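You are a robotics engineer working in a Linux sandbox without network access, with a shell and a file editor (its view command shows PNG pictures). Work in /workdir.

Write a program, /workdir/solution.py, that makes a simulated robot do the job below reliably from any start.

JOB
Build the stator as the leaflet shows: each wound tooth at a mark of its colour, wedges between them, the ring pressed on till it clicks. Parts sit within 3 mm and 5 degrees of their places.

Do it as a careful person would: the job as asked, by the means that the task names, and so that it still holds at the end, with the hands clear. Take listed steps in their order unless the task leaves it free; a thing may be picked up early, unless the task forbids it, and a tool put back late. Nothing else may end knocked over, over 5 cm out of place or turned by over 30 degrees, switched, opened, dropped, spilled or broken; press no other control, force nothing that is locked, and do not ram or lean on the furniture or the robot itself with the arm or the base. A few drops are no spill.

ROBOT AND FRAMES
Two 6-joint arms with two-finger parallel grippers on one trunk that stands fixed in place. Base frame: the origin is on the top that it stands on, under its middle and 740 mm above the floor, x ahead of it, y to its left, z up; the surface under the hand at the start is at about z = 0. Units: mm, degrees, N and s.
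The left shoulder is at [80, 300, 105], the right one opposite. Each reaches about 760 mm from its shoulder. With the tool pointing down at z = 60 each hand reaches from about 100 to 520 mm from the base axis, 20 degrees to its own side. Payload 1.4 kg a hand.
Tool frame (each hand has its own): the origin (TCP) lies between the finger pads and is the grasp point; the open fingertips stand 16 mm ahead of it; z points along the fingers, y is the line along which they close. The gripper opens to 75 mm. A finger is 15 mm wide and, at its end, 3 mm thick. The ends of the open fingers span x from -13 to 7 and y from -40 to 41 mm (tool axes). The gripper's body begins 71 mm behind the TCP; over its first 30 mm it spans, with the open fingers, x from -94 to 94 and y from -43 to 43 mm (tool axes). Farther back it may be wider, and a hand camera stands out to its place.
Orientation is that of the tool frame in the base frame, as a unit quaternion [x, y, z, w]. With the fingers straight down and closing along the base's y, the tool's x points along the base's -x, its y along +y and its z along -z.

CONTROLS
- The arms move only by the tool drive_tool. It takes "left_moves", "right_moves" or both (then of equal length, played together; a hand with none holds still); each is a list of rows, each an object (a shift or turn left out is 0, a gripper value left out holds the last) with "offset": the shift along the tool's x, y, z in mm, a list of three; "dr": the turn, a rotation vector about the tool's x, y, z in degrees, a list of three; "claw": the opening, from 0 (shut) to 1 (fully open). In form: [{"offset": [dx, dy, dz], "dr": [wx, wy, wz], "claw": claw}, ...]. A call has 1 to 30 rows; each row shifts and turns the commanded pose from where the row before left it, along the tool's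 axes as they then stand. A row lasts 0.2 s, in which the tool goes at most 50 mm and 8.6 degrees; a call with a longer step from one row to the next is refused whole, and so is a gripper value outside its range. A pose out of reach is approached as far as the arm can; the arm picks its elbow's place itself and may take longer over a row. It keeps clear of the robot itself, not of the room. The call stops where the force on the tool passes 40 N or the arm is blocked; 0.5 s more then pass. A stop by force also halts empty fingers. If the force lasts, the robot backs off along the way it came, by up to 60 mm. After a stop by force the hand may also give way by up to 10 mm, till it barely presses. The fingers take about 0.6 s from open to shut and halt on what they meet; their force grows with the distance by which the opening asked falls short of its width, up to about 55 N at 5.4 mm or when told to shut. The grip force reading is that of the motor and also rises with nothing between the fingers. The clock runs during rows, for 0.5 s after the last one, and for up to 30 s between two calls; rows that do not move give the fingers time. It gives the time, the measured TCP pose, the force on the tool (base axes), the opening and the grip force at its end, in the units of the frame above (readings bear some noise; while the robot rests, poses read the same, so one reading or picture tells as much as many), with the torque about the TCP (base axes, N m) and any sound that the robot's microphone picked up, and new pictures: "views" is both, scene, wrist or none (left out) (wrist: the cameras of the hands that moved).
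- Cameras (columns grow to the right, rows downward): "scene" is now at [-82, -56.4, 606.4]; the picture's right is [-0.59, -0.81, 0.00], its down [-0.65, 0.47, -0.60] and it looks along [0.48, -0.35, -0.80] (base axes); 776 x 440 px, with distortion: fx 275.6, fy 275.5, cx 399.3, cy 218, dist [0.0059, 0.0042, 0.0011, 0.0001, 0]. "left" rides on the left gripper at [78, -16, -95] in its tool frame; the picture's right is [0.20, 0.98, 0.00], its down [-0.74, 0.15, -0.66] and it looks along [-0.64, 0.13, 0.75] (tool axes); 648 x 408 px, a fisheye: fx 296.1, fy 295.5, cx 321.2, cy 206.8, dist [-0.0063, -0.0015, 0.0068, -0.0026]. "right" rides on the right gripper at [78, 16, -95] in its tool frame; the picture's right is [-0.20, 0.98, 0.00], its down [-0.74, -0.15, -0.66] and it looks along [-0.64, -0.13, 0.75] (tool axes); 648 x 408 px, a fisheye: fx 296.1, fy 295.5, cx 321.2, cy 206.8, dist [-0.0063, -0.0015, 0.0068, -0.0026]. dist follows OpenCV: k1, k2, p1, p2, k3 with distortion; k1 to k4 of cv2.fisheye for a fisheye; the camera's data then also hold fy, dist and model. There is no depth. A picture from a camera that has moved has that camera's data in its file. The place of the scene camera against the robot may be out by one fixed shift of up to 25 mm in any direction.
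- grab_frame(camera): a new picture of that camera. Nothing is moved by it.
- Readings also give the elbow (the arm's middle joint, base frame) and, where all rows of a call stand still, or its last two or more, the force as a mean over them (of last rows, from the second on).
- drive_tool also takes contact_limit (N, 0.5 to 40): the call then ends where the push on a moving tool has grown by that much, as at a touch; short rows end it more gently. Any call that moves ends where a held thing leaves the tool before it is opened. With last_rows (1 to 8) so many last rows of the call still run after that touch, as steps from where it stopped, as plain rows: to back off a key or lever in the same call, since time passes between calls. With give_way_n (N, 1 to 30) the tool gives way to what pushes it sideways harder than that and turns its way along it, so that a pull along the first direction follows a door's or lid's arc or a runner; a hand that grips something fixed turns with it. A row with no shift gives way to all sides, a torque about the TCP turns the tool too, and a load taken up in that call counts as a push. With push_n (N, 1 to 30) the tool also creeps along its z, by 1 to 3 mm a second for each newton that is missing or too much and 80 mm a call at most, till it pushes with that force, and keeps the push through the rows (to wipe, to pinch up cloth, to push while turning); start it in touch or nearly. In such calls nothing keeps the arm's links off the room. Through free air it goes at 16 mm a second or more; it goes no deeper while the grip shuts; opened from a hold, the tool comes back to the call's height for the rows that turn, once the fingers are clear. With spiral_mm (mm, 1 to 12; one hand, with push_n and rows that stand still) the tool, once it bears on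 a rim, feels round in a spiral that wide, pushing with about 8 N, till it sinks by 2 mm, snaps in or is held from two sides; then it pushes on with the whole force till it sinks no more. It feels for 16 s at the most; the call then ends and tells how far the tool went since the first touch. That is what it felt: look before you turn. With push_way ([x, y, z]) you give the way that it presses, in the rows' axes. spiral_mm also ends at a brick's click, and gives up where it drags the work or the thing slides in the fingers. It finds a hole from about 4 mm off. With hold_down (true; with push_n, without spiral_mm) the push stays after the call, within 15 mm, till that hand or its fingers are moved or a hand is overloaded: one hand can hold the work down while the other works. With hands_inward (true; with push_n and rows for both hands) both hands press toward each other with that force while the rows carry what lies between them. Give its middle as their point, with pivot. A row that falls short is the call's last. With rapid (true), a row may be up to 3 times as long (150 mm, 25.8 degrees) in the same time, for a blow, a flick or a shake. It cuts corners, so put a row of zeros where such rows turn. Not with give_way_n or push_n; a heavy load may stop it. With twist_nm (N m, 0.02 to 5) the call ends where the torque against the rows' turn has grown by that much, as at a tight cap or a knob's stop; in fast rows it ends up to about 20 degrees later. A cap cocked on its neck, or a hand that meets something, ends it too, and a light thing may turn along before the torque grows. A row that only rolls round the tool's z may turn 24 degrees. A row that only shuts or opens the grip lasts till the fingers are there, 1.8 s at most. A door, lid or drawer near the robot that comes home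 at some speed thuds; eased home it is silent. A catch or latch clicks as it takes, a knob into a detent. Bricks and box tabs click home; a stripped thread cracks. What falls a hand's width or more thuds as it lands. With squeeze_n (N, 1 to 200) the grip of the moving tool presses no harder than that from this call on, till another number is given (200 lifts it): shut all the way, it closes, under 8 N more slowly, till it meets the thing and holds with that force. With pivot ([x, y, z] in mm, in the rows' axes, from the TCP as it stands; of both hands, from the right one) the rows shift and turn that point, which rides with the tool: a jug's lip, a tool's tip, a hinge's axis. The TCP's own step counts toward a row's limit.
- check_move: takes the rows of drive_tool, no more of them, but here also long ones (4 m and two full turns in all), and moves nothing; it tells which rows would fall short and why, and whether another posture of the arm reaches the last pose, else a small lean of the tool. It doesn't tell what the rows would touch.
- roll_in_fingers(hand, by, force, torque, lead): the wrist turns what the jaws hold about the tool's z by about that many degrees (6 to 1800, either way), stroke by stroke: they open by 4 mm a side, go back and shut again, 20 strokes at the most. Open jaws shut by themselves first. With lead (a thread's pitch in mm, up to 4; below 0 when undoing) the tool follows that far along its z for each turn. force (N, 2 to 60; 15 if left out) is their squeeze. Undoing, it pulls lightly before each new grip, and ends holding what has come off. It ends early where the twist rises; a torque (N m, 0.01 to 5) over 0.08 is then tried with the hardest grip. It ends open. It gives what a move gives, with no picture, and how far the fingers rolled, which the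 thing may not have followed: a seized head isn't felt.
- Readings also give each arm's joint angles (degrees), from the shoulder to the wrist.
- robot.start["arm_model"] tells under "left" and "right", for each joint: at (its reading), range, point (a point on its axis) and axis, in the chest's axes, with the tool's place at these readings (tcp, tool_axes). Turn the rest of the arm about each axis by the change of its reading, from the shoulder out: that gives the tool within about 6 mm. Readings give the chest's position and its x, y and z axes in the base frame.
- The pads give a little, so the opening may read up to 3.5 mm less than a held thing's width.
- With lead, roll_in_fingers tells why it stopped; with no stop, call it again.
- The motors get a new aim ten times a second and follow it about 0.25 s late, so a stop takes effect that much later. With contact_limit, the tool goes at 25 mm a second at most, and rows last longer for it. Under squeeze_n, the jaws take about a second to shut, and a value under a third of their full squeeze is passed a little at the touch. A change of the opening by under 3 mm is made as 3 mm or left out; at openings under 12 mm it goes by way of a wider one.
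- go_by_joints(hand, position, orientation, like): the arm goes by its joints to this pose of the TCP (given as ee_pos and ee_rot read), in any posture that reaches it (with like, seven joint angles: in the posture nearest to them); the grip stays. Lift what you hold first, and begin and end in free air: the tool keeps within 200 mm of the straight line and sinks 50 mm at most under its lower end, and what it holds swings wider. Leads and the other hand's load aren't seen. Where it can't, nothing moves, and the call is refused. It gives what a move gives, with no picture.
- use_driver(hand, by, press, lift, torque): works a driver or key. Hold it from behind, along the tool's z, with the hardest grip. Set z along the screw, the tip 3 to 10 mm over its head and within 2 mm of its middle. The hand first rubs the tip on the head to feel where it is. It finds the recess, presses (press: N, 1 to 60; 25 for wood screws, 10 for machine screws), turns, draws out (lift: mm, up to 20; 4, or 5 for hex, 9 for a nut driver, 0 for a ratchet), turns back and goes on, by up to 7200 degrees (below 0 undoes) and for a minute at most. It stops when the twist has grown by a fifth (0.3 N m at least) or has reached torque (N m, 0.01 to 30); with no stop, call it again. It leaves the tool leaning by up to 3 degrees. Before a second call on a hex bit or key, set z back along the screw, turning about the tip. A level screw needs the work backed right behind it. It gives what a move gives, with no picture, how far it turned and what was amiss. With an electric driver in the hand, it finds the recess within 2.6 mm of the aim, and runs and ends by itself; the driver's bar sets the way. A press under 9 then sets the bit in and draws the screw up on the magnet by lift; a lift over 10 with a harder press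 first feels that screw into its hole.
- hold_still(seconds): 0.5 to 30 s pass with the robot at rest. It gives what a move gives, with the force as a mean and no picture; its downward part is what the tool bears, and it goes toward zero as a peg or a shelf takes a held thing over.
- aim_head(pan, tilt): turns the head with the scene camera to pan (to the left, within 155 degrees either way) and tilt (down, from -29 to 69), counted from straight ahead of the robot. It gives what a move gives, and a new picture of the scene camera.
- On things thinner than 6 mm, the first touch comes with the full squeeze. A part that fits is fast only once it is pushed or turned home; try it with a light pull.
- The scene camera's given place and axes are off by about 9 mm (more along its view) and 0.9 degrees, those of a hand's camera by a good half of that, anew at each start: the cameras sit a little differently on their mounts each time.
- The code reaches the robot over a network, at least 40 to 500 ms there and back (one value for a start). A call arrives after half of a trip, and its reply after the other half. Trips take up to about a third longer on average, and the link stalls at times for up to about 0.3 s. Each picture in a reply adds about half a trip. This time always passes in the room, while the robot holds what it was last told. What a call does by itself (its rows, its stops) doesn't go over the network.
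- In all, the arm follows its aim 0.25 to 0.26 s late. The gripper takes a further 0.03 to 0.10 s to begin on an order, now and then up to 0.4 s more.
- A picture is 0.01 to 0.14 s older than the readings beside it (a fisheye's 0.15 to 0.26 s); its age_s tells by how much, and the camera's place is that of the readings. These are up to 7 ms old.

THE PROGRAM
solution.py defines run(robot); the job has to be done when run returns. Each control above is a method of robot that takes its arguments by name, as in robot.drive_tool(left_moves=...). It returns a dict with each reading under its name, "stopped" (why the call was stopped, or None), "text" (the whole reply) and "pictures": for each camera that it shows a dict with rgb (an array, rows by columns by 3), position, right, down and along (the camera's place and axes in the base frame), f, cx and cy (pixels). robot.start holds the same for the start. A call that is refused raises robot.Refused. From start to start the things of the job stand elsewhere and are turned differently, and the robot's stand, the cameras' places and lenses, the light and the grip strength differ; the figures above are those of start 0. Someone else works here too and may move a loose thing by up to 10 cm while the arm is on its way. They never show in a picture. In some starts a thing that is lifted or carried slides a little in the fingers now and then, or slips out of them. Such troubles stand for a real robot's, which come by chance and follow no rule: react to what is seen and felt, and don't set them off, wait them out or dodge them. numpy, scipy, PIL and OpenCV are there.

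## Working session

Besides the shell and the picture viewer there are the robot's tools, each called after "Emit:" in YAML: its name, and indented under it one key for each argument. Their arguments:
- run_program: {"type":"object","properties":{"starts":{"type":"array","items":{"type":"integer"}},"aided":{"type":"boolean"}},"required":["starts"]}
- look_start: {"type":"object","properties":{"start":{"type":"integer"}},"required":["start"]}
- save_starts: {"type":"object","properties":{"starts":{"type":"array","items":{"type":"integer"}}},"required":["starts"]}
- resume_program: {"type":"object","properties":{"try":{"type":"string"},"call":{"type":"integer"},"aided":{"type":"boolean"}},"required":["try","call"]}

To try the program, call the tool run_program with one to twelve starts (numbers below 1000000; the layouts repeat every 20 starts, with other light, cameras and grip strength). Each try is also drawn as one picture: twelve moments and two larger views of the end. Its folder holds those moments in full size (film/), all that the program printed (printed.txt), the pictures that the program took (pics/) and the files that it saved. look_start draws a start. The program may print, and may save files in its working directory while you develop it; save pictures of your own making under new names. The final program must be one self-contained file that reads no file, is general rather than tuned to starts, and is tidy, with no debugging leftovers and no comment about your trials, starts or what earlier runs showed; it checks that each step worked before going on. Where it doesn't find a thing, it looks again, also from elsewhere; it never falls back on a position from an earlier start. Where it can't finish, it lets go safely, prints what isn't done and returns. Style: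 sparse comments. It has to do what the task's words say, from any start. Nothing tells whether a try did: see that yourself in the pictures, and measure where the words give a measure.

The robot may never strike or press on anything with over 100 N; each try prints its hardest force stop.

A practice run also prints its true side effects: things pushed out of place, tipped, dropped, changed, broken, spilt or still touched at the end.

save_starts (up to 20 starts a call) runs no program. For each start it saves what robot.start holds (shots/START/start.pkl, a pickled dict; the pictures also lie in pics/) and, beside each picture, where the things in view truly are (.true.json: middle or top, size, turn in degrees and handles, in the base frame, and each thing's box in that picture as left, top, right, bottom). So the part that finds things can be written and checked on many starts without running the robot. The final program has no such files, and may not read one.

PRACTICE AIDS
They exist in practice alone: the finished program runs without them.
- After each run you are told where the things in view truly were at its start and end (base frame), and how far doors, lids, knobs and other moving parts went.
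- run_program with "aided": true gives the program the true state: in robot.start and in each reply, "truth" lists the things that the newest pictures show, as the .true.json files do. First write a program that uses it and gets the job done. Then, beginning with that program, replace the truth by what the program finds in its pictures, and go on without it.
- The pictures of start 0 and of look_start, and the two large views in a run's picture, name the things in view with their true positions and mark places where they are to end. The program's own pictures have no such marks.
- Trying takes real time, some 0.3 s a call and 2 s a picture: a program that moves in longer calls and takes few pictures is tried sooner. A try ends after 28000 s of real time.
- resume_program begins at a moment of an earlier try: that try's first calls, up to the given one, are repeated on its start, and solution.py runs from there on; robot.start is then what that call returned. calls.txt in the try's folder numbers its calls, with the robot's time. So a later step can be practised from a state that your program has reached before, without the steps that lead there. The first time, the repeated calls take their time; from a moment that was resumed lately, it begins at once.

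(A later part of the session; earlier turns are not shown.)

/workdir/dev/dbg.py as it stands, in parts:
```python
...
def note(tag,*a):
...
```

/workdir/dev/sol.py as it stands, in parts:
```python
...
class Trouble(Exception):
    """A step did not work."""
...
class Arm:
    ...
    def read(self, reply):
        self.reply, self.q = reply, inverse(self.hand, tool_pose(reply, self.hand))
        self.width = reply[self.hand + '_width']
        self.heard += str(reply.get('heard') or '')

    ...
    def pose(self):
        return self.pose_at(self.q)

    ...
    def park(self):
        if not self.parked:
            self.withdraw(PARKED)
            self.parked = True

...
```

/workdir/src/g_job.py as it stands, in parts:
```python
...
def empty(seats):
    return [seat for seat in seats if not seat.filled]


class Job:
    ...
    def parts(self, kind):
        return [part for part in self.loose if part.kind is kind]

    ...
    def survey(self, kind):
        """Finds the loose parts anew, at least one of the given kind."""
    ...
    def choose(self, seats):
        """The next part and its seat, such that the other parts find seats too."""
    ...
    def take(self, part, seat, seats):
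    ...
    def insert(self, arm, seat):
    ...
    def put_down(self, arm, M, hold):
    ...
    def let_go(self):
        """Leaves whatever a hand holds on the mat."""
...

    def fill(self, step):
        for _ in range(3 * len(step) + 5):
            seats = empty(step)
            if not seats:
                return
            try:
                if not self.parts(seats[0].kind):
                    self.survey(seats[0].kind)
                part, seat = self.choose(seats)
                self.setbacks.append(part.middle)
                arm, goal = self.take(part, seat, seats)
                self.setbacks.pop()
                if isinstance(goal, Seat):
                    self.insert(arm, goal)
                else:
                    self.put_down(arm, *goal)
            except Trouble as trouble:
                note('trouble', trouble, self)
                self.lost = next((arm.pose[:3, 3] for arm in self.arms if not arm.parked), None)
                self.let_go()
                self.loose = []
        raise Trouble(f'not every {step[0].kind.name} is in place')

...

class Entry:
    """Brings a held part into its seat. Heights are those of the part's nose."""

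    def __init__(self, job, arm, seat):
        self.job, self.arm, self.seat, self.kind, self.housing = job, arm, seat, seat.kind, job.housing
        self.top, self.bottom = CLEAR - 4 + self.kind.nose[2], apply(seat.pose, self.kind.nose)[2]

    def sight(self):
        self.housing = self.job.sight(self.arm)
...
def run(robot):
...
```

```bash
cd /workdir; cat src/d_arm.py src/f_plan.py
```

```text
# ---------------------------------------------------------------- arms

PLAY = np.array([0.27, 0.68, 0.5, 0.42, 0.42, 0.38])  # how far friction makes each joint trail its command
STIFFNESS = np.array([80, 80, 80, 10, 10, 10.0])  # N m per radian
PARKED = np.array([0, -25, 60, 83, 0, 0.0])
LOOKOUT = np.array([-12, 80, 84, 0.0])
CLEAR = 97  # nothing on the table stands higher
TIP = np.array([-2.5, 0, 16])  # between the fingertips


def tool_pose(reply, hand):
    M = shift(*reply[hand + '_ee_pos'])
    M[:3, :3] = Rotation.from_quat(reply[hand + '_ee_rot']).as_matrix()
    return M


def allowed(q):
    return (LOWEST < q).all() and (q < HIGHEST).all() and q[3] < 87.4 - 60 / (q[2] - 13.8)


def still(count):
    return [{'offset': [0, 0, 0]} for _ in range(count)]


def hand_points(opening):
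    """Points on the fingers and the gripper's body, in the tool frame."""
    points = []
    for z in (16, 11, 5, -2, -11, -19, -27, -36, -45, -58):
        back, inner, outer = (np.interp(-z, (-16, 10.8, 45, 71), values)
                              for values in ((-8.5, -31.8, -63.1, -87), (0, 0.7, 3.1, 5), (2.8, 7.7, 21.7, 24)))
        ys = [side * (opening / 2 + y) for side in (-1, 1) for y in (inner, outer)]
        points.append(box(np.linspace(back, 3.6, 5), ys, [z]))
    return np.vstack(points + [box(np.linspace(-94, 94, 11), np.linspace(-43, 43, 5), (-71, -101))])


class Arm:
    """Moves one hand in true coordinates: the joints' readings plus their estimated offsets."""

    def __init__(self, robot, hand):
        self.robot, self.hand, self.base = robot, hand, BASE[hand]
        self.offsets, self.lag = np.zeros(6), np.zeros(6)
        self.mount = inv(tool_pose(robot.start, hand)) @ camera_pose(robot.start['pictures'][hand])
        self.heard = ''
        self.read(robot.start)
        self.parked = self.aloft = False
        self.held = self.hold = None  # the part in the fingers, and its pose in the tool frame
        self.span = 0

    def read(self, reply):
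        self.reply, self.q = reply, inverse(self.hand, tool_pose(reply, self.hand))
        self.width = reply[self.hand + '_width']
        self.heard += str(reply.get('heard') or '')

    @property
    def pose(self):
        return self.pose_at(self.q)

    def pose_at(self, q):
        return forward(self.hand, q + self.offsets)

    def solve(self, M):
        """The joint readings that put the tool at M, or None."""
        q = inverse(self.hand, M) - self.offsets
        return q if allowed(q) else None

    def leaning(self, M, most=45, pivot=None):
        """M, leant outward about the pivot as little as brings it in reach, or None."""
        if self.solve(M) is not None:
            return M
        wrist = (M @ inv(WRIST_TO_TOOL))[:3, 3] - self.base
        frame = shift(*(M[:3, 3] if pivot is None else pivot)) @ turn('z', bearing(wrist))
        outward = np.clip((230 - np.hypot(*wrist[:2])) / 20, 0, 3)  # near the base, leaning alone gains no height

        def leant(angle):
            return frame @ shift(outward * angle) @ turn('y', -angle) @ inv(frame) @ M

        for angle in (*range(4, most, 4), most):
            if self.solve(leant(angle)) is not None:
                for step in (2, 1, 0.5, 0.25):
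                    if angle > step and self.solve(leant(angle - step)) is not None:
                        angle -= step
                return leant(angle)
        return None

    def joints(self, M, pivot=None):
        M = self.leaning(M, pivot=pivot)
        if M is None:
            raise Trouble('a pose is out of reach')
        return self.solve(M)

    def bend(self, q, force):
        """How far the commands must lead the soft joints for the fingertips to press straight down."""
        levers = [apply(self.pose_at(q + axis), TIP)[2] - apply(self.pose_at(q), TIP)[2] for axis in np.eye(6)]
        return -np.degrees(force * np.degrees(levers) / 1000 / STIFFNESS)

    def lowest(self, M, load=None):
        """The lowest point of the fingers and their load, with the tool at M."""
        if load is None:
            load = apply(self.hold, self.held.kind.shape.corners) if self.held else np.zeros((0, 3))
        points = apply(M, np.vstack([hand_points(self.width), load]))
        return points[points[:, 2].argmin()]

    def line(self, start, end, pivot=None):
        """Joint readings along a straight line; pivot is in the tool frame."""
        change = to_vector(inv(start) @ end)
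        n = int(np.linalg.norm(change[:3]) / 20) + 1
        poses = [start @ from_vector(change * (k + 1) / n) for k in range(n)]
        return [self.joints(M, None if pivot is None else apply(M, pivot)) for M in poses]

    def climb(self, M, load=None):
        """The way up from M to where the hand clears everything, and away from the arm's own base."""
        low = self.lowest(M, load)
        path = self.line(M, shift(z=CLEAR - low[2]) @ M, apply(inv(M), low)) if low[2] < CLEAR - 8 else []
        top = self.pose_at(path[-1]) if path else M
        out = (top[:3, 3] - self.base) * [1, 1, 0]
        if np.linalg.norm(out) < 190:
            path.append(self.joints(shift(*unit(out) * 210 - out) @ top))
        return path

    def route(self, M):
        """Up, across and down to M."""
        down = [*self.climb(M)[::-1], self.joints(M)]
        if self.aloft:
            return [np.r_[down[0][0], PARKED[1:5], (self.q[5] + down[0][5]) / 2], *down]
        up = [self.q, *self.climb(self.pose)]
        if abs(up[-1][0] - down[0][0]) > 30:  # an arc would swing wide
            middle = self.pose_at((up[-1] + down[0]) / 2)
            out = (self.pose_at(up[-1])[:2, 3] + self.pose_at(down[0])[:2, 3]) / 2 - self.base[:2]
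            middle[:2, 3] = self.base[:2] + unit(out) * max(np.linalg.norm(out), 240)
            if self.leaning(middle) is not None:
                up.append(self.joints(middle))
        return up[1:] + self.across(up[-1], down[0]) + down

    def across(self, start, end):
        """Stations between two postures, wherever the hand or its load would dip."""
        poses = [self.pose_at(start + (end - start) * share) for share in (0.2, 0.4, 0.6, 0.8)]
        lows = [self.lowest(M) for M in poses]
        if min(low[2] for low in lows) > CLEAR - 10:
            return []
        return [self.joints(shift(z=max(0, CLEAR - low[2])) @ M, low) for M, low in zip(poses, lows)]

    def rows(self, path, speed=45, swing=8.3):
        """Rows along a path of joint readings, each led by the play of the joints that move."""
        rows, q, lag, way = [], self.q, self.lag, np.zeros(6)
        for goal in path:
            moving = np.abs(goal - q) > 0.03
            start, way = q + lag, np.where(moving, np.sign(goal - q), way)
            q, lag = goal, np.where(moving, PLAY * way, np.clip(lag, -PLAY, PLAY))
            for n in itertools.count(1):
                poses = [forward(self.hand, start + (q + lag - start) * k / n) for k in range(n + 1)]
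                steps = np.array([to_vector(inv(A) @ B) for A, B in zip(poses, poses[1:])])
                if (np.linalg.norm(steps.reshape(n, 2, 3), axis=2) < [speed, swing]).all():
                    break
            rows += [{'offset': step[:3].tolist(), 'dr': step[3:].tolist()} for step in steps]
        return rows, q + lag, way

    def possible(self, path):
        """Whether the robot's own body leaves the path free."""
        reply = self.robot.check_move(**{self.hand + '_moves': self.rows(path, 250, 60)[0][:30]})
        note('check', reply['text'][:150])
        return 'fall short' not in reply['text']

    def drive(self, rows, **options):
        try:
            self.read(self.robot.drive_tool(**{self.hand + '_moves': rows}, **options))
        except self.robot.Refused as refusal:
            raise Trouble(f'a move was refused: {refusal}') from refusal
        if self.held and self.width < self.span - 6:
            name, self.held = self.held.kind.name, None
            raise Trouble(f'the {name} has slipped out')
        return not self.reply['stopped'] and 'out of reach' not in self.reply['text']

    def move(self, path, opening=None, speed=45, **options):
        self.parked = self.aloft = False
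        for _ in range(3):
            rows, aim, way = self.rows(path, speed)
            if opening is not None:
                rows[0]['claw'] = opening / 75
            before = path[-2] if len(path) > 1 else self.q
            done = all(self.drive(rows[k:k + 30], **options) for k in range(0, len(rows), 30))
            followed = way * (self.q - before) > 0.05
            self.lag = np.where(followed, PLAY * way, np.clip(aim - self.q, -PLAY, PLAY)) * done
            if 'joint 4 at its end' not in self.reply['text']:
                break
            self.lag[3] = np.clip(88.3 - self.q[3], 1, 3)  # the command has run ahead of the wrist
            path = path[np.linalg.norm(np.array(path) - self.q, axis=1).argmin():]
        return done

    def travel(self, M, opening=None):
        for _ in range(2):
            if self.move(self.route(M), opening):
                return
        raise Trouble('the way is blocked')

    def slide(self, M, speed=25, pivot=None, **options):
        return self.move(self.line(self.pose, M, pivot), speed=speed, **options)

    def settle(self, M, point=(0, 0, 0), within=1.0, height=3.0):
        """Works against the joints' friction until a point of the tool is where it would be at M.

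        Returns whether the tool hangs free."""
        for _ in range(6):
            miss = apply(M, point) - apply(self.pose, point)
            if self.bears():
                break
            if np.hypot(*miss[:2]) > 3 or abs(miss[2]) > height or twist(self.pose, M) > 1.2:
                q = self.joints(M, apply(M, point))
                done = self.move([np.where(np.abs(q - self.q) > 0.15, q, self.q)])
            elif np.hypot(*miss[:2]) > within:  # yaw and elbow stick least
                axes = np.eye(6)[[0, 2]]
                J = np.array([apply(self.pose_at(self.q + axis), point) - apply(self.pose, point) for axis in axes])
                done = self.move([self.q + 0.8 * np.linalg.solve(J[:, :2].T, miss[:2]) @ axes])
            else:
                break
            if not done:
                break
        note('settled', _, apply(self.pose, point) - apply(M, point), self.reply[self.hand + '_ft_force'])
        return not self.bears()

    def bears(self):
        """Whether the tool presses down by more than the joints' friction accounts for."""
        return self.reply[self.hand + '_ft_force'][2] > 6 + 1000 / np.linalg.norm(self.pose[:2, 3] - self.base[:2])

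    def rise(self):
        for _ in range(3):
            path = self.climb(self.pose)
            if path:
                self.move(path)

    def withdraw(self, q):
        """Goes to a high posture, drawing back before it turns."""
        for _ in range(2):
            if not self.aloft:
                self.rise()
            self.aloft = self.move([q] if self.aloft else [np.r_[self.q[0], PARKED[1:5], self.q[5] / 2], q])
            if self.aloft:
                return
        raise Trouble(f'the {self.hand} arm cannot withdraw')

    def park(self):
        if not self.parked:
            self.withdraw(PARKED)
            self.parked = True

    def grip(self, opening, **options):
        self.drive([{'offset': [0, 0, 0], 'claw': min(1.0, opening / 75)}], **options)

    def look(self):
        picture = self.robot.grab_frame(camera=self.hand)['pictures'][self.hand]
        return View(picture, self.pose @ self.mount, [(fingers_shape(self.width), inv(self.mount))])

    def learn_mount(self):
        """Finds the fingers in the hand's own pictures."""
        sights = []
        for opening in (15, 41, 75):
            self.grip(opening)
            picture = self.robot.grab_frame(camera=self.hand)['pictures'][self.hand]
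            sights.append((View(picture, np.eye(4)), fingers_shape(self.width, DARK)))
        fit = Fit(sights, inv(self.mount), (5, 5, 5, 0.4, 0.4, 0.4), reaches=(16, 12, 8, 5, 3, 2))
        if fit.score > 0.3:
            self.mount = inv(fit.pose)
        return fit.score > 0.3


def press(arms, postures, force):
    """Presses down with the fingertips, which bear on the work in these postures."""
    plans = [arm.rows([q + arm.bend(q, force)], 6, 2) for arm, q in zip(arms, postures)]
    count = max(len(plan[0]) for plan in plans) + 2
    reply = arms[0].robot.drive_tool(**{arm.hand + '_moves': (plan[0] + still(count))[:count] for arm, plan in zip(arms, plans)})
    for arm, plan in zip(arms, plans):
        arm.read(reply)
        arm.lag = np.zeros(6) if reply['stopped'] else plan[1] - arm.q
    return reply


class Frame:
    """A running estimate of both arms' joint offsets and of the housing's place."""

    def __init__(self, arms, housing):
        self.arms = arms
        self.state = np.r_[np.zeros(12), housing[:2, 3], bearing(housing[:, 0])]
        self.covariance = np.diag(np.square([1.5] * 12 + [15, 15, 1.5]))

    def housing(self, state=None):
        x, y, yaw = (self.state if state is None else state)[12:]
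        return shift(x, y) @ turn('z', yaw)

    def learn(self, arm, view, fit):
        seen, first = arm.mount @ inv(view.camera) @ fit.pose, 6 * self.arms.index(arm)

        def error(state):
            return to_vector(inv(self.housing(state)) @ forward(arm.hand, arm.q + state[first:first + 6]) @ seen)

        miss = error(self.state)
        J = np.stack([error(self.state + d / 100) - miss for d in np.eye(15)], 1) * 100
        noise = 9 * np.linalg.inv(fit.information) + np.diag(np.square([1.5] * 3 + [0.3] * 3))
        gain = self.covariance @ J.T @ np.linalg.inv(J @ self.covariance @ J.T + noise)
        self.state = self.state - gain @ miss
        self.covariance = self.covariance - gain @ J @ self.covariance
        for k, each in enumerate(self.arms):
            each.offsets = self.state[6 * k:6 * k + 6]


# ---------------------------------------------------------------- planning

PAD = shift(3, 0, -10)  # from the middle of the pads to the TCP
POLE = np.array([-10.0, 0])
RELAY = 16  # the cost of putting a part down on the way


class Seat:
    """A place in the housing's frame."""

    def __init__(self, kind, pose):
        self.kind, self.pose, self.filled = kind, pose, False


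class Pick:
    """One way to take a part; hold is the part's pose in the tool frame once the fingers have squared it."""

    def __init__(self, cost, arm, tool, hold, opening, width, final):
        self.cost, self.arm, self.tool, self.hold = cost, arm, tool, hold
        self.opening, self.width, self.final = opening, width, final
        self.way_out = []

    def like(self, other):
        return other is not None and self.arm is other.arm and twist(self.tool, other.tool) < 12


def room(points, obstacles):
    return min([15] + [shape.distance(apply(inv(M), points)) for shape, M in obstacles])


def crowding(arm, M):
    """How far the gripper reaches into the space round the arm's base or the camera's pole."""
    points = apply(M, hand_points(50))[:, :2]
    return max(0, 62 - np.linalg.norm(points - arm.base[:2], axis=1).min(), 25 - np.linalg.norm(points - POLE, axis=1).min())


def strain(q):
    return max(0, abs(q[5]) - 104) / 2 + max(0, 50 - q[2]) / 5


def picks(arms, part, obstacles, plain=False):
    """Ways to take a part, cheapest first."""
    upright = abs(part.pose[2, 2]) > 0.9
    swings = (0,) if plain else (0, 10, -10, 20, -20, 30, -30, 42, -42) if upright else (50, -50, 56, -56, 62, -62, 90, -90)
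    skews = (0, 5, -5) if plain else (0, 5, -5, 10, -10, 15, -15)
    near = [(shape, M) for shape, M in obstacles if apart(M, part.pose) < shape.radius + part.kind.shape.radius + 170]
    found = []
    grips = [grip for grip in part.kind.grips if grip[-1] or not plain]
    for twin, (frame, width, cost, final), flip, swing in itertools.product(part.kind.twins, grips, (0, 180), swings):
        pads = part.pose @ twin @ frame @ turn('z', flip) @ turn('y', swing) @ DOWN
        if pads[2, 2] > -0.7:
            continue
        points = hand_points(width + 15)
        pads = shift(z=max(0, 1.5 - apply(pads @ PAD, points[:40])[:, 2].min())) @ pads
        for arm in arms:
            for skew in skews:
                tool = pads @ turn('x', skew) @ PAD
                q = arm.solve(tool)
                if q is None or crowding(arm, tool) > 30 or apply(tool, points[-110:])[:, 2].min() < 8:
                    continue
                gap = min(room(apply(tool @ shift(z=-back), points), near) for back in (0, 20, 40))
                if gap > -5:
                    total = (cost + (abs(swing) / 5 if upright else 0) + abs(skew) / 3 + skew ** 2 / 25 + strain(q)
                             + max(0, 5 - gap) ** 2 / 3 + crowding(arm, tool))
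                    found.append(Pick(total, arm, tool, inv(pads @ PAD) @ part.pose, width + 15 + abs(skew) / 3, width,
                                      final and abs(swing) < (70 if part.kind is WEDGES else 35)))
                    if gap > 5 and np.linalg.norm(tool[:2, 3] - arm.base[:2]) > 160 and not crowding(arm, tool @ shift(z=-30)):
                        break
    return sorted(found, key=lambda pick: pick.cost)


def way_out(pick, part, away, obstacles):
    """Joint readings that lift a gripped part clear, aslant along away if there is room."""
    arm, load = pick.arm, apply(pick.hold, part.kind.shape.corners)
    points, low = np.vstack([load, hand_points(pick.width)]), apply(inv(pick.tool), arm.lowest(pick.tool, load))
    for slope, side in itertools.product((1.2, 0.6), (0, 35, -35)) if away.any() else ():
        step = apply(turn('z', side), slope * away) + (0, 0, 1)
        poses = [shift(*step * height + (0, 0, 10)) @ pick.tool for height in (0, 12, 24, 36, 48, 60)]
        path = [arm.joints(M, apply(M, low)) for M in poses]
        if min(room(apply(arm.pose_at(q), points), obstacles) for q in path[1:]) > 7:
            return path + arm.climb(arm.pose_at(path[-1]), load)
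    return arm.climb(pick.tool, load)


def placing(arm, kind, hold, place):
    """The cheapest way to bring a held part into a place in the housing: its cost and the hold to go by."""
    best = np.inf, None
    for twin in kind.twins:
        goal = shift(z=kind.mouth - apply(place, kind.nose)[2]) @ place
        tool = goal @ inv(hold @ twin)
        leant = arm.leaning(tool, 14, apply(goal, kind.nose)) if tool[2, 2] < -0.5 else None
        if leant is not None:
            lean = tilt(leant @ inv(tool))
            cost = lean / 2 + max(0, lean - 4) ** 2 / 1.5 + strain(arm.solve(leant)) + crowding(arm, leant)
            if cost < best[0]:
                best = cost, hold @ twin
    return best


def fingering(arm, frames):
    """Ways to press the shut fingertips on the origin of one of the frames, as cost and pose, cheapest first."""
    found = []
    for frame in frames:
        M = arm.leaning(shift(z=20) @ frame @ DOWN @ shift(*-TIP), 40, frame[:3, 3] + (0, 0, 20))
        q = None if M is None else arm.solve(shift(z=-20) @ M)
        if q is not None and allowed(q + arm.bend(q, 20)):
            found.append((tilt(M @ DOWN) ** 2 / 80 + strain(q) + np.abs(arm.bend(q, 5)[3:]).sum(), arm.pose_at(q)))
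    return sorted(found, key=lambda each: each[0])


def stances(arms, ring):
    """Ways for both hands to press on opposite points of the ring with the arms well apart, best first."""
    found = []
    for angle in range(30, 151, 15):
        ways = []
        for arm, side in zip(arms, (angle, angle + 180)):
            frames = [shift(*ring[:3, 3]) @ turn('z', side) @ shift(81.5, 0, 15) @ turn('y', lean) @ turn('z', yaw)
                      for lean in (0, 10, 20) for yaw in (60, 90, 120, -60, -90, -120)]
            ways.append([(cost, M, bulk(arm.hand, arm.solve(M))) for cost, M in fingering(arm, frames)])
        pairs = [(a[0] + b[0] + max(0, 160 - distance_matrix(a[2], b[2]).min()) ** 2 / 60, a[1], b[1])
                 for a, b in itertools.product(*ways)]
        found += sorted(pairs, key=lambda each: each[0])[:1]
    return [poses for _, *poses in sorted(found, key=lambda each: each[0])]
```

```bash
cd /workdir; cat src/a_geom.py src/e_find.py; cat dev/build.py dev/res.py dev/lg.sh dev/lv.sh
```

```text
"""Builds the stator: nine wound teeth, nine wedges between them, and the ring on top.

Units are mm, degrees and N. Poses are 4x4 matrices.
"""
import heapq
import itertools

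import cv2
import numpy as np
from scipy.optimize import linear_sum_assignment
from scipy.spatial import ConvexHull, distance_matrix
from scipy.spatial.transform import Rotation


class Trouble(Exception):
    """A step did not work."""


# ---------------------------------------------------------------- poses

def shift(x=0.0, y=0.0, z=0.0):
    M = np.eye(4)
    M[:3, 3] = x, y, z
    return M


def turn(axis, angle):
    i, j = {'x': (1, 2), 'y': (2, 0), 'z': (0, 1)}[axis]
    M = np.eye(4)
    M[i, i] = M[j, j] = np.cos(np.radians(angle))
    M[j, i] = np.sin(np.radians(angle))
    M[i, j] = -M[j, i]
    return M


def inv(M):
    N = np.eye(4)
    N[:3, :3] = M[:3, :3].T
    N[:3, 3] = -M[:3, 3] @ M[:3, :3]
    return N


def to_vector(M):
    return np.r_[M[:3, 3], Rotation.from_matrix(M[:3, :3]).as_rotvec(degrees=True)]


def from_vector(v):
    M = shift(*v[:3])
    M[:3, :3] = Rotation.from_rotvec(v[3:], degrees=True).as_matrix()
    return M


def apply(M, points):
    return np.asarray(points) @ M[:3, :3].T + M[:3, 3]


def unit(v):
    return v / (np.linalg.norm(v, axis=-1, keepdims=True) + 1e-12)


def bearing(v):
    return np.degrees(np.arctan2(v[1], v[0]))


def tilt(M):
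    return np.degrees(np.arccos(np.clip(M[2, 2], -1, 1)))


def apart(A, B):
    return np.linalg.norm(A[:2, 3] - B[:2, 3])


def twist(A, B):
    return np.degrees(np.arccos(np.clip((np.sum(A[:3, :3] * B[:3, :3]) - 1) / 2, -1, 1)))


# ---------------------------------------------------------------- kinematics
# Joints: yaw, shoulder, elbow, pitch, side, roll.

DOWN = turn('y', 180)
BASE = {'left': np.array([60.0, 300, 105]), 'right': np.array([60.0, -300, 105])}
LOWEST = np.array([-145, -85, 32, -85, -85, -116.0])
HIGHEST = np.array([145, 115, 170, 86.8, 85, 116.0])
WRIST_TO_TOOL = shift(-44.05, 0, -166.3) @ DOWN


def links(hand, q):
    """The poses of forearm, wrist and tool."""
    forearm = shift(*BASE[hand]) @ turn('z', q[0]) @ shift(20) @ turn('y', q[1]) @ shift(z=264) @ turn('y', q[2] - 90)
    wrist = forearm @ shift(245, 0, 60) @ turn('y', q[3] - 90) @ shift(z=-74)
    return forearm, wrist, wrist @ turn('x', q[4]) @ turn('z', q[5]) @ WRIST_TO_TOOL


def forward(hand, q):
    return links(hand, q)[-1]


def bulk(hand, q):
    """The middles of balls, 50 mm in radius, that cover the arm from the elbow on."""
    middles = ([(0, 0, 0), (50, 0, 50), (115, 0, 60), (180, 0, 60), (245, 0, 60)], [(0, 0, 0), (45, 0, 0), (90, 0, 0)],
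               [(-44, 0, -130), (-60, 0, -86), (0, 0, -86), (70, 0, -100)])
    return np.vstack([apply(M, points) for M, points in zip(links(hand, q), middles)])


def inverse(hand, M):
    W = M @ inv(WRIST_TO_TOOL)
    c = W[:3, 3] - BASE[hand]
    yaw = bearing(c)
    N = turn('z', -yaw) @ W
    pitch = np.arctan2(N[0, 2], N[2, 2])
    r, z = np.hypot(c[0], c[1]) + 74 * np.sin(pitch) - 20, c[2] + 74 * np.cos(pitch)
    upper, fore = 264, np.hypot(245, 60)
    span = np.clip(np.hypot(r, z), 20, upper + fore - 0.01)
    shoulder = 90 - bearing((r, z)) - np.degrees(np.arccos((upper ** 2 + span ** 2 - fore ** 2) / (2 * upper * span)))
    elbow = 180 + bearing((245, 60)) - np.degrees(np.arccos((upper ** 2 + fore ** 2 - span ** 2) / (2 * upper * fore)))
    return np.array([yaw, shoulder, elbow, np.degrees(pitch) + 180 - shoulder - elbow,
                     -np.degrees(np.arcsin(np.clip(N[1, 2], -1, 1))), bearing((N[1, 1], N[1, 0]))])


# ---------------------------------------------------------------- finding things

CELL = 3.0
GROUND = np.dstack(np.meshgrid(np.arange(-150, 850, CELL), np.arange(-850, 850, CELL), indexing='ij'))


def match(view, shape, guesses, radius, others=()):
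    """Slides each guess over the table to where the shape explains the picture best. Best first."""
    to_camera = inv(view.camera)
    centre = apply(to_camera @ guesses[0], shape.middle)
    distance, right = np.linalg.norm(centre), unit(np.cross([0, 1, 0], centre))
    step = max(shape.radius / 26, 0.7 * distance / view.lens['f'])
    n, slack = int(1.1 * shape.radius / step) + 2, int(radius / step)
    grid = np.arange(-n - slack, n + slack + 1)[:, None] * step
    rays = unit(centre + (grid * right)[None] + (grid * np.cross(unit(centre), right))[:, None])
    uv = view.project(rays)
    seen = view.inside(uv, 0) & (cast(rays.reshape(-1, 3), view.bodies(others))[0] > distance).reshape(uv.shape[:2])
    maps = {material: sample(image, uv) for material, image in view.maps.items()}
    maps[STEEL] = 0.4 - sum(maps[material] for material in (*COLOURS, COPPER))
    evidence = {m: np.float32(seen * (maps[m] - 0.6 * maps[MAT] - 0.2)) for m in set(shape.materials)}
    window = rays[slack:slack + 2 * n + 1, slack:slack + 2 * n + 1].reshape(-1, 3)
    results = []
    for guess in guesses:
        labels = cast(window, [(shape, to_camera @ guess)])[1].reshape(2 * n + 1, -1)
        score = sum(cv2.matchTemplate(evidence[m], np.float32(labels == m), cv2.TM_CCORR) for m in evidence)
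        i, j = np.unravel_index(score.argmax(), score.shape)
        ray, middle = view.camera[:3, :3] @ rays[i + n, j + n], apply(guess, shape.middle)
        spot = view.camera[:3, 3] + ray * (middle[2] - view.camera[2, 3]) / ray[2]
        results.append((score[i, j], score[i, j] / (labels != NONE).sum(), shift(*spot - middle) @ guess))
    return [result[1:] for result in sorted(results, key=lambda result: -result[0])]


def turned(spot, rest, step, span):
    return [shift(*spot[:2]) @ turn('z', yaw) @ rest for yaw in range(0, span, step)]


def peaks(image, least, gap):
    image = image.copy()
    while image.max() > least:
        spot = GROUND[np.unravel_index(image.argmax(), image.shape)]
        yield spot
        image[disc(spot, gap)] = 0


def disc(spot, radius):
    return np.linalg.norm(GROUND - spot[:2], axis=2) < radius


def blur(image, size):
    return cv2.GaussianBlur(image, (0, 0), size / CELL)


def find_housing(view, others=()):
    """By the pattern of its coloured marks."""
    layers = []
    for radius, z in ((82, RIM), (94, 8.8)):
        maps = [cv2.dilate(view.overhead(GROUND, z, view.maps[colour]), np.ones((3, 3))) for colour in COLOURS]
        layers.append((radius, [np.pad(2 * blur(m, 3) - blur(m, 14) * 2, 40) for m in maps]))
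    best = -np.inf, None
    for yaw in range(0, 120, 3):
        score = np.zeros(GROUND.shape[:2], np.float32)
        for (radius, maps), k in itertools.product(layers, range(9)):
            i, j = np.round(40 + arc(radius / CELL, [yaw + 40 * k], [0])[0, :2]).astype(int)
            score += maps[k % 3][i:i + score.shape[0], j:j + score.shape[1]]
        if score.max() > best[0]:
            best = score.max(), shift(*GROUND[np.unravel_index(score.argmax(), score.shape)]) @ turn('z', yaw)
    return Fit([(view, HOUSING)], best[1], (20, 20, 20, 3, 3, 5), others, (10, 6, 4, 3, 2))


def find_mat(view):
    """The part of the ground that the mat covers, as a mask."""
    seen = cv2.morphologyEx(np.uint8(view.overhead(GROUND, 0, view.maps[MAT]) > 0.5), cv2.MORPH_OPEN, np.ones((7, 7)))
    _, labels, sizes, _ = cv2.connectedComponentsWithStats(seen)
    largest = np.uint8(labels == 1 + sizes[1:, cv2.CC_STAT_AREA].argmax())
    hull = cv2.fillConvexPoly(np.zeros(seen.shape, np.uint8), cv2.convexHull(cv2.findNonZero(largest)), 1)
    return (hull > 0) & (GROUND[..., 0] > 0)


def locate(view, kind, spot, radius, others, rests=None):
    """The likeliest pose of a loose part near a spot, and how well it explains the picture."""
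    sharp = view.lens['model'] == 'fisheye'
    best = -1, None
    for rest in kind.rests if rests is None else rests:
        guesses = match(view, kind.shape, turned(spot, rest, 15, kind.span), radius, others)
        if guesses[0][0] < best[0] - 0.1 or guesses[0][0] < 0.08:
            continue
        opposite = [g for g in guesses if g[1][:3, 0] @ guesses[0][1][:3, 0] < 0]
        for _, guess in guesses[:1] + opposite[:1]:
            level = np.abs(guess[2, :3])
            spread = np.r_[np.where(level > 0.8, 4, 10), np.where(level > 0.8, 12, 2)]
            fit = Fit([(view, kind.shape)], guess, spread * (1 if sharp else 0.5), others, (8, 5, 3, 2) if sharp else (3, 2))
            worth = match(view, kind.shape, [fit.pose], 0, others)[0][0] * (0.6 + 0.5 * fit.score)
            if worth > best[0]:
                best = worth, fit.pose
        if best[0] > 0.33:
            break
    return best


def likely_spots(view, kind, region):
    if kind is WEDGES:  # the leaflet and the floor have their colour too
        region = region & (blur(view.overhead(GROUND, 0, view.maps[MAT]), 30) > 0.4)
    if kind is not RINGS:
        return peaks(blur(view.overhead(GROUND, kind.sight, view.maps[kind.shape.keys[0]]), 10) * region, 0.08, 45)
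    distance = np.hypot(*np.meshgrid(*[np.arange(-36, 37) * CELL] * 2))

    def share(material, inner, outer):
        kernel = np.float32((distance > inner) & (distance < outer))
        return cv2.filter2D(view.overhead(GROUND, 10, view.maps[material]), -1, kernel / kernel.sum())

    return peaks(share(DARK, 75, 88) * share(MAT, 40, 66) * region, 0.15, 100)


def find_loose(view, kinds, region, others):
    """The loose parts in a region of the ground."""
    found = [(*locate(view, kind, spot, 30, others), kind)
             for kind in kinds for spot in itertools.islice(likely_spots(view, kind, region), 12 if kind is WEDGES else 6)]
    parts = []
    for worth, M, kind in sorted(found, key=lambda each: -each[0]):
        if M is not None and worth > (0.28 if kind is RINGS or np.linalg.norm((M - view.camera)[:3, 3]) < 330 else 0.17):
            part = Part(kind, M)
            if not any(part.overlaps(other) for other in parts):
                parts.append(part)
    return parts


def rack_shape(pockets, yaw=0):
    wedges = [(apply(pocket @ turn('z', yaw), WEDGE.corners), CREAM) for pocket in pockets]
    return Shape([(RACK.corners, WOOD)] + wedges, (WOOD, CREAM))


def find_rack(view, pockets, region, others):
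    kind = Kind('rack', rack_shape(pockets), [], [np.eye(4)])
    wood = blur(view.overhead(GROUND, 25, view.maps[WOOD]) * region, 30) * (blur(np.float32(region), 40) > 0.7)
    spots = itertools.islice(peaks(wood, 0.15, 120), 3)
    worth, M = max([locate(view, kind, spot, 40, others) for spot in spots] + [(0, None)], key=lambda each: each[0])
    return M if worth > 0.2 else None
import sys,glob
parts=[open(f).read() for f in sorted(glob.glob('/workdir/src/[a-z]_*.py'))]
src=''.join(parts)
open('/workdir/dev/sol.py','w').write(src)
for e in sys.argv[1:]: src+='\n\n'+open(f'/workdir/dev/{e}.py').read()
open('/workdir/solution.py','w').write(src)
compile(src,'solution.py','exec')
def run(robot):
    ROB[0]=Tap(robot);job=restore(ROB[0],open('/workdir/dev/RES').read().strip())
    job.prepare=lambda:None
    global Job
    Job=lambda robot:job
    try: _run(ROB[0])
    except Exception: log(_tb.format_exc());print('crash')
#!/bin/bash
# brief digest of the logs of a run number
for d in /workdir/runs/$1_start*; do echo "== $(basename $d) searches $(grep -ac 's search' $d/log.txt) regrips $(( $(grep -ac 's regrip' $d/log.txt) / 2 )) relays $(grep -aA1 -E 's (grip|plan)' $d/log.txt | grep -aE 's (grip|plan)' | grep -aB1 ' grip ' | grep -ac table) $(grep -a 'press ' $d/log.txt | tail -1 | cut -d' ' -f4,5)"; grep -aE "trouble|end filled|Error|File|pushed|   #" $d/log.txt | grep -av "heard: snap" | sed -E 's/^(#[0-9]+ s[0-9]+) [0-9]+s/\1/' | cut -c1-${2:-190} | head -${3:-12}; done
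#!/bin/bash
# lv.sh DIR FROM TO : log lines by call number
awk -v a=$2 -v b=$3 '{n=$1; sub("#","",n); if (n+0>=a && n+0<=b || $1!~/^#/) print}' /workdir/runs/$1/log.txt | grep -avE "${4:-s (check|ways|settled)}" | sed -E 's/confirm .* at/confirm/; s/^(#[0-9]+ s[0-9]+) [0-9]+s/\1/; s/ state .*//' | cut -c1-${5:-150}
```

```bash
cd /workdir; cat src/b_shapes.py | sed -n 60,170p; cat dev/dbg.py
```

```text
def taper(xs, halves, zs):
    return np.vstack([box([x], (-w, w), zs) for x, w in zip(xs, halves)])


def rounded(x, half, zs, ry, rz):
    arc = np.linspace(0, np.pi / 2, 4)
    return np.array([[x, side * (half + ry * (np.cos(t) - 1)), z + up * rz * (np.sin(t) - 1)]
                     for side in (-1, 1) for z, up in zip(zs, (-1, 1)) for t in arc])


def arc(radius, angles, zs):
    return np.array([[radius * np.cos(a), radius * np.sin(a), z] for a in np.radians(angles) for z in zs])


def tooth_shape(colour):
    """Origin in the middle of the foot, the dovetail toward +x."""
    def flange(xs, half):
        return np.vstack([rounded(x, half, (0, 68), 3.8, 3.8) for x in xs])
    winding = np.vstack([rounded(-12.6, 12.7, (0.6, 67.4), 5.7, 9), rounded(7.5, 17.6, (0.6, 67.4), 10.6, 9)])
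    steel = (13.4, 54.6)
    return Shape([(flange((-14.5, -12.6), 13.35), colour), (flange((7.5, 9.5), 18.2), colour),
                  (box((-12.6, 7.5), (-7, 7), (0, 68)), colour), (winding, COPPER),
                  (taper((-18.3, -14.5), (13.9, 8.1), steel), STEEL), (box((9.5, 10.9), (-6.8, 6.8), steel), STEEL),
                  (taper((10.9, 19.5), (3.8, 7), steel), STEEL)], (colour,))


def housing_shape():
    """Origin on the table, a red slot toward +x."""
    solids = [(arc(102.4, range(0, 360, 5), (0, 8.8)), STEEL)]
    for k in range(9):
        wall = np.vstack([arc(85.4, range(-20, 21, 5), (8.8, RIM)), box([69.4], (-25.3, 25.3), (8.8, RIM))])
        for corners, material in ((wall, STEEL), (box((79, 85), (-7, 7), (RIM - 0.1, RIM + 0.1)), COLOURS[k % 3]),
                                  (box((88.1, 100.3), (-9, 9), (8.7, 8.9)), COLOURS[k % 3])):
            solids.append((apply(turn('z', 40 * k), corners), material))
    return Shape(solids, COLOURS)


def fingers_shape(opening, material=HAND):
    levels = [((-8.5, 3.6), (-0.07, 2.8), 16), ((-31.8, 3.5), (0.7, 7.7), -10.8), ((-63.1, 3.7), (3.07, 21.7), -45)]
    solids = []
    for side in (-1, 1):
        cuts = [box(xs, [side * (opening / 2 + y) for y in ys], [z]) for xs, ys, z in levels]
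        solids += [(np.vstack(pair), material) for pair in zip(cuts, cuts[1:])]
    return Shape(solids, (material,))


RIM = 62.4
HOUSING = housing_shape()
# Origin in the middle of the foot, the thick edge toward +x.
WEDGE = Shape([(np.vstack([taper((-12.3, 12.3), (2.2, 5.1), (4.1, 73.9)), taper((-10.4, 10.5), (1.5, 3.9), (0, 78))]), CREAM)],
              (CREAM,))
RACK = Shape([(box((-78, 78), (-58, 58), (0, 27.7)), WOOD)], (WOOD,))
POCKETS = [shift(52 * i, 40 * j, 6) for i in (-1, 0, 1) for j in (-1, 0, 1)]
RING = Shape([(np.vstack([arc(r, (a, a + 9), zs) for r in radii]), DARK)
              for radii, zs in (((73.3, 89.4), (7.5, 15)), ((86, 89.4), (0, 7.5))) for a in range(0, 360, 9)], (DARK,))


class Kind:
    """A sort of part.

    grips: frame (y along the closing line, z toward the part's top), width, cost, whether it can seat the part
    rests: the ways it can rest on the table; twins: the turns that leave it the same
    nose: the point that enters its seat first; mouth: the height at which it does
    """

    def __init__(self, name, shape, grips, rests, twins=(), span=360, sight=0, nose=(0, 0, 0), mouth=RIM):
        self.name, self.shape, self.grips, self.rests, self.twins = name, shape, grips, rests, [np.eye(4), *twins]
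        self.span, self.sight, self.nose, self.mouth = span, sight, np.array(nose, float), mouth
        self.crown = np.array([3, 0, shape.corners[:, 2].max()])


class Part:
    def __init__(self, kind, pose, pocket=None):
        self.kind, self.pose, self.pocket = kind, pose, pocket

    @property
    def middle(self):
        return apply(self.pose, self.kind.shape.middle)

    def overlaps(self, other):
        """Whether two findings are likely of one part."""
        return np.linalg.norm(self.middle - other.middle) < (40 if self.kind is other.kind else 26)


def lying(shape, angle):
    M = turn('y', 90) @ turn('z', -angle) @ shift(*-shape.middle)
    return shift(z=-apply(M, shape.corners)[:, 2].min()) @ M


def tooth_kind(name, colour):
    shape = tooth_shape(colour)
    grips = [(shift(0.6, 0, 41) @ turn('z', 90), 38, 0, True), (shift(2, 0, 44), 35, 6, False)]
    grips += [(turn('z', 90 + angle) @ shift(0, 1.8, 41), 42, 10, False) for angle in (-42, 42)]
    rests = [np.eye(4)] + [lying(shape, angle) for angle in (99, 180, 42, 0)]
    return Kind(name, shape, grips, rests, [shift(z=68) @ turn('x', 180)], sight=50, nose=(15, 0, 13.4))


TEETH = [tooth_kind('red tooth', RED), tooth_kind('yellow tooth', YELLOW), tooth_kind('blue tooth', BLUE)]
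WEDGES = Kind('wedge', WEDGE, [(shift(0, 0, 60) @ turn('z', 90), 24.6, 0, True), (shift(0, 0, 60), 8, 3, True)],
              [lying(WEDGE, 97), np.eye(4), lying(WEDGE, 0)], [shift(z=78) @ turn('x', 180)], sight=6, mouth=76)
RINGS = Kind('ring', RING, [(shift(81.3, 0, 10.5) @ turn('z', 90), 16, 0, True)], [np.eye(4)],
             [turn('z', angle) for angle in range(40, 360, 40)], span=1)
import pickle as _pk, time as _tm, traceback as _tb
np.set_printoptions(precision=1,suppress=True,linewidth=200)
_LOG=[None]
def log(o):
    if _LOG[0] is None: _LOG[0]=open('log.txt','w')
    _LOG[0].write(o+'\n');_LOG[0].flush()
class Tap:
    def __init__(s,robot):
        s._r=robot;s.start=robot.start;s.n=0;s.truth=robot.start.get('truth');s.Refused=robot.Refused;s.t=0
    def __getattr__(s,name):
        f=getattr(s._r,name)
        def g(**k):
            s.n+=1;r=f(**k);s.t=r.get('time_s',s.t)
            if r.get('pictures') and 'truth' in r: s.truth=r['truth']
            extra=[l for l in r['text'].split('\n') if not l.startswith(('left_','right_','time_s','chest','head pan','left joints','right joints','truth')) and l.strip()]
            if extra and name in('drive_tool','hold_still'): log('   #%d %s'%(s.n,' | '.join(extra)[:300]))
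            return r
        return g
_K=[0]
def keep(name,view,**data):
    lens={k:v for k,v in view.lens.items()};lens['rgb']=cv2.imencode('.png',lens['rgb'])[1]
    _pk.dump(dict(lens=lens,camera=view.camera,truth=ROB[0].truth,**data),open('v%03d_%s.pkl'%(_K[0],name),'wb'))
def paint(view,bodies,others=(),sc=2):
    im=cv2.resize((255*(view.rgb/255.)**.75).astype(np.uint8),None,fx=sc,fy=sc,interpolation=cv2.INTER_CUBIC)
    for k,(sh,M) in enumerate(bodies):
        P,uv,n,w=view.edges(sh,M,list(others)+[b for j,b in enumerate(bodies) if j!=k],2)
        if not len(P): continue
        u=view.pixels(apply(M,P));e=((u-uv)*n).sum(1)
        for a,ww,ee in zip(u,w,e): cv2.circle(im,tuple(np.round((a+.5)*sc-.5).astype(int)),1,(0,255,255) if ww>.3 and abs(ee)<1 else (255,0,255),-1)
    return im
def snap(name,view,bodies,others=()):
    _K[0]+=1;cv2.imwrite('s%03d_%s.jpg'%(_K[0],name),paint(view,bodies,others)[:,:,::-1],[1,85])
def near(robot,M,word=''):
    L=[t for t in robot.truth or [] if word in t['name']]
    if not L: return None
    t=min(L,key=lambda t:np.linalg.norm(np.array(t['centre'][:2])-M[:2,3]));return t
def truer(rb,t):
    te=np.array([x['centre'][:2] for x in rb.truth if 'tooth' in x['name'] and abs(x['centre'][2]-42)<2])
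    return np.linalg.norm(te.mean(0)-t['centre'][:2])-57.4 if len(te)==9 and 'wedge' in t['name'] else np.nan
ROB=[None];T0=_tm.time()
def f1(v): return '['+' '.join('%.1f'%x for x in np.ravel(v))+']'
def judge(job):
    T=ROB[0].truth or []
    te=[t for t in T if 'tooth' in t['name'] and np.linalg.norm(np.array(t['centre'][:2])-job.housing[:2,3])<80]
    if len(te)<9: return 'teeth in %d'%len(te)
    P=np.array([t['centre'] for t in te]);c=P[:,:2].mean(0);an=np.arctan2(*(P[:,:2]-c).T[::-1]);y0=np.degrees(np.angle(np.exp(9j*an).mean()))/9
    o=''
    for word,off,r0,z0 in(('tooth',0,58.8,42),('wedge',20,57.4,47)):
        E=[]
        for t in T:
            if word not in t['name']: continue
            d=np.array(t['centre'][:2])-c;a=bearing(d);n=round((a-y0-off)/40)*40+y0+off
            e=apply(turn('z',-n),[*d,t['centre'][2]])-[r0,0,z0];E.append([*e,(t['yaw']-n+180)%360-180,t['tilt'] if np.isscalar(t['tilt']) else 0])
        E=np.array(E);o+=' %s min %s max %s'%(word,f1(E.min(0)),f1(E.max(0)))
    return o
def note(tag,*a):
    rb=ROB[0];o=''
    if rb is None: return
    if tag=='inspect':
        view,part,worth,M=a;o='%.2f'%worth
        if M is not None:
            o+=' %s yaw %.0f tilt %.0f moved %.0f'%(f1(M[:3,3]),bearing(M[:,0]),tilt(M),apart(M,part.pose));snap(tag,view,[(part.kind.shape,M)])
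        else: snap(tag,view,[])
    elif tag=='rack':
        view,part,fit,fits,shape,job=a;o='%.2f %s both %s votes %.2f'%(fit.score,f1(to_vector(job.rack)[[0,1,5]]),' '.join('%.2f/%d'%(f.score,f.count) for f in fits),job.votes);snap(tag,view,[(shape,job.rack)])
    elif tag=='plan':
        part,pick,goal,job=a;o='%s %s %s w%.0f cost %.1f roll %.0f tilt %.0f -> %s'%(part.kind.name,f1(part.middle[:2]),pick.arm.hand,pick.width,pick.cost,pick.arm.solve(pick.tool)[5],tilt(pick.tool@DOWN),'seat %.0f'%bearing(goal.pose[:,0]) if isinstance(goal,Seat) else 'table '+f1(goal[0][:2,3])+' tilt %.0f'%tilt(goal[0]))
    elif tag=='grip':
        arm,pick=a;o='w %.1f off %s'%(arm.width,f1(to_vector(inv(pick.tool)@arm.pose)[:3]))
    elif tag=='held':
        view,arm,held,job=a;d=to_vector(inv(arm.pose@arm.hold)@held.pose);job._h='%.2f dhold %s'%(held.score,f1(d))
        if held.score<.5 or np.abs(d).max()>6:
            snap(tag,view,[(arm.held.kind.shape,held.pose)]);keep(tag,view,held=held.pose,housing=job.housing,tool=arm.pose,hold=arm.hold,width=arm.width,kind=arm.held.kind.name,filled=[[s.filled for s in st] for st in job.steps]);o=job._h
        else: return
    elif tag=='sight':
        view,arm,housing,job=a;o='%s H %.2f dH %s'%(job._h,housing.score,f1(to_vector(inv(job.housing)@housing.pose)[:3]));snap(tag,view,[(arm.held.kind.shape,arm.pose@arm.hold),(HOUSING,housing.pose)],job.stator(housing.pose))
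    elif tag=='down':
        E,=a;arm,seat=E.arm,E.seat;e=inv(E.housing@seat.pose)@arm.pose@arm.hold;d=seat.kind.mouth-apply(seat.pose@e,seat.kind.nose)[2]
        o='depth %.1f of %.1f nose %s rot %s F %s'%(d,seat.kind.mouth-E.deepest(),f1((apply(e,seat.kind.nose)-seat.kind.nose)[:2]),f1(to_vector(e)[3:]),f1(arm.reply[arm.hand+'_ft_force']))
        if getattr(E,'_o',0)==o: return
        E._o=o
    elif tag=='confirm':
        view,H,fits,b,seat,job=a;o='%.2f %s at %s'%(H.score,' '.join('%.0f'%(100*f.score) for f in fits),f1(to_vector(inv(H.pose@seat.pose)@b.pose)));snap(tag,view,[(seat.kind.shape,b.pose),(HOUSING,H.pose)],job.stator(H.pose,seat));keep(tag,view,housing=H.pose,seat=seat.pose,filled=[[s.filled for s in st] for st in job.steps])
        save(job)
        t=near(rb,job.housing@seat.pose,seat.kind.name.split()[0])
        if t and np.linalg.norm(np.array(t['centre'][:2])-(job.housing@seat.pose)[:2,3])<22: o+=' TRUE r %.1f'%truer(rb,t)+' z %s dyaw %.0f tilt %s'%(t['centre'][2],(t['yaw']-bearing((job.housing@seat.pose)[:,0])+180)%360-180,t['tilt'])
    elif tag=='ring':
        view,H,ring,seat,job=a;o='%.2f %.2f at %s dH %s'%(H.score,ring.score,f1(to_vector(inv(H.pose@seat.pose)@ring.pose)),f1(to_vector(inv(job.housing)@H.pose)[:3]));snap(tag,view,[(RING,ring.pose),(HOUSING,H.pose)],job.stator(H.pose,seat));keep(tag,view,housing=H.pose,ring=ring.pose)
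    elif tag in('survey','search'):
        job,view=a;o=' '.join('%s%s%s'%(p.kind.name[:3],f1(p.middle[:2]),'' if tilt(p.pose)<30 else 'L') for p in job.loose if p.pocket is None)+' rack %s'%(job.rack is not None and f1(job.rack[:2,3]))+(' state '+f1(job.frame.state) if tag=='survey' else '')
        snap(tag,view,job.bodies());keep(tag,view,housing=job.housing,filled=[[s.filled for s in st] for st in job.steps],pockets=job.pockets);save(job)
    elif tag=='trouble':
        t,job=a;o=str(t)+' @'+' '.join(f1(x.pose[:3,3]) for x in job.arms if not x.parked)
        for x in job.arms:
            if not x.parked: v=x.look();snap(tag,v,[]);keep(tag,v,housing=job.housing,tool=x.pose,width=x.width,filled=[[s.filled for s in st] for st in job.steps])
    elif tag=='stiff':
        arms,r=a
        for x in arms:
            J=np.array([to_vector(shift(*-x.pose[:3,3])@x.pose_at(x.q+d/100)@inv(x.pose)@shift(*x.pose[:3,3])) for d in np.eye(6)])*100
            tau=-(np.degrees(J[:,:3])@np.array(r[x.hand+'_ft_force'])/1000+J[:,3:]@np.array(r[x.hand+'_ft_torque']))
            o+='\n      lag %s tau %s'%(f1(x.lag),np.array2string(tau,precision=2))
    elif tag=='end':
        job,=a
        if job.frame: rb.grab_frame(camera='scene');o='filled %s clicked %s t %.0f '%([sum(s.filled for s in st) for st in job.steps],job.clicked,rb.t)+judge(job)
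    else: o=' '.join(f1(x) if isinstance(x,(np.ndarray,list)) and len(x) and not isinstance(x[0],str) else '%.2f'%x if isinstance(x,float) else str(x) for x in a)
    log('#%d s%d %.0fs %s %s'%(rb.n,_K[0],_tm.time()-T0,tag,o))
def save(job):
    K=TEETH+[WEDGES,RINGS]
    _pk.dump(dict(state=job.frame.state,cov=job.frame.covariance,rack=job.rack,free=np.packbits(job.free),mat=np.packbits(job.mat),heading=job.heading,votes=job.votes,known=[a.hand for a in job.known],pockets=job.pockets,
      loose=[(K.index(p.kind),p.pose,p.pocket) for p in job.loose],filled=[[s.filled for s in st] for st in job.steps],
      arms=[(a.mount,a.aloft,a.parked,a.lag) for a in job.arms]),open('state_%d.pkl'%ROB[0].n,'wb'))
def restore(robot,path):
    K=TEETH+[WEDGES,RINGS];d=_pk.load(open(path,'rb'))
    st=dict(robot.start);pics={}
    for h in('left','right'): pics[h]=robot.grab_frame(camera=h)['pictures'][h]
    st['pictures']=pics;robot.start=st
    job=Job(robot);job.frame=Frame(job.arms,np.eye(4));job.frame.state,job.frame.covariance=d['state'],d['cov']
    for k,(a,v) in enumerate(zip(job.arms,d['arms'])): a.mount,a.aloft,a.parked,a.lag=v;a.aloft=a.aloft is True or a.parked;a.offsets=d['state'][6*k:6*k+6]
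    job.votes=d.get('votes',0);job.rack,job.pockets=d['rack'],d['pockets'];job.known=[a for a in job.arms if a.hand in d['known']]
    job.free=d['free'] if d['free'].ndim==2 else np.unpackbits(d['free'])[:GROUND[...,0].size].reshape(GROUND.shape[:2])>0
    job.mat=np.unpackbits(d['mat'])[:GROUND[...,0].size].reshape(GROUND.shape[:2])>0 if 'mat' in d else job.free;job.heading=d.get('heading',None if job.rack is None else job.rack[:3,0])
    job.loose=[Part(K[k],M,p) for k,M,p in d['loose']]
    for st,f in zip(job.steps,d['filled']):
        for s,x in zip(st,f): s.filled=x
    return job
_run=run
def run(robot):
    ROB[0]=Tap(robot)
    try: _run(ROB[0])
    except Exception: log(_tb.format_exc());print('crash')
```

```bash
cd /workdir/dev; cat ed.py; python - <<'E'
from ed import *
s=open('/workdir/src/g_job.py').read()
a=s.index("    def fill(self, step):");b=s.index("class Entry:")
new='''    def advance(self, step):
        """Moves one part on: into its seat, or to where it can be taken better."""
        seats = empty(step)
        if not self.parts(seats[0].kind):
            self.survey(seats[0].kind)
        part, seat = self.choose(seats)
        self.setbacks.append(part.middle)
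        arm, goal = self.take(part, seat, seats)
        self.setbacks.pop()
        if isinstance(goal, Seat):
            self.insert(arm, goal)
        else:
            self.put_down(arm, *goal)

    def persist(self, action, progress, goal):
        """Repeats an action until the progress reaches the goal, starting afresh after any trouble."""
        best, idle, reason = progress(), 0, 'there is no progress'
        while progress() < goal:
            if idle == PATIENCE:
                raise Trouble(reason)
            try:
                action()
            except Trouble as trouble:
                note('trouble', trouble, self)
                reason = str(trouble)
                self.lost = next((arm.pose[:3, 3] for arm in self.arms if not arm.parked), None)
                self.let_go()
                self.loose = []
            best, idle = max(best, progress()), 0 if progress() > best else idle + 1

    def build(self):
        self.persist(self.prepare, lambda: len(self.known), 1)
        for step in self.steps:
            self.persist(lambda: self.advance(step), lambda: len(step) - len(empty(step)), len(step))
        self.persist(self.press_ring, lambda: self.clicked, True)

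    def undone(self):
        wanting = [f'{len(empty(step))} x {step[0].kind.name} to set' for step in self.steps if empty(step)]
        return ', '.join(wanting + ['the ring to press home'])


'''
s=s[:a]+new+s[b:]
a=s.index("def run(robot):")
s=s[:a]+'''def run(robot):
    job = Job(robot)
    try:
        job.build()
    except Trouble as trouble:
        print(f'Not done: {job.undone()}; {trouble}.')
    note('end', job)
    for arm in job.arms:
        try:
            arm.park()
        except Trouble as trouble:
            print(f'Not done: {trouble}.')
'''
open('/workdir/src/g_job.py','w').write(s)
G='/workdir/src/g_job.py'
E
grep -n "def sub" -A6 ed.py | head -20
```

```text
def sub(f,a,b,n=1):
    p='/workdir/src/'+f;s=open(p).read();assert s.count(a)>=1,(f,a[:70]);open(p,'w').write(s.replace(a,b) if n==0 else s.replace(a,b,n))
def dsub(a,b):
    p='/workdir/dev/dbg.py';s=open(p).read();assert a in s,a[:70];open(p,'w').write(s.replace(a,b))
g='g_job.py'
1:def sub(f,a,b,n=1):
2-    p='/workdir/src/'+f;s=open(p).read();assert s.count(a)>=1,(f,a[:70]);open(p,'w').write(s.replace(a,b) if n==0 else s.replace(a,b,n))
3-def dsub(a,b):
4-    p='/workdir/dev/dbg.py';s=open(p).read();assert a in s,a[:70];open(p,'w').write(s.replace(a,b))
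5-g='g_job.py'
```

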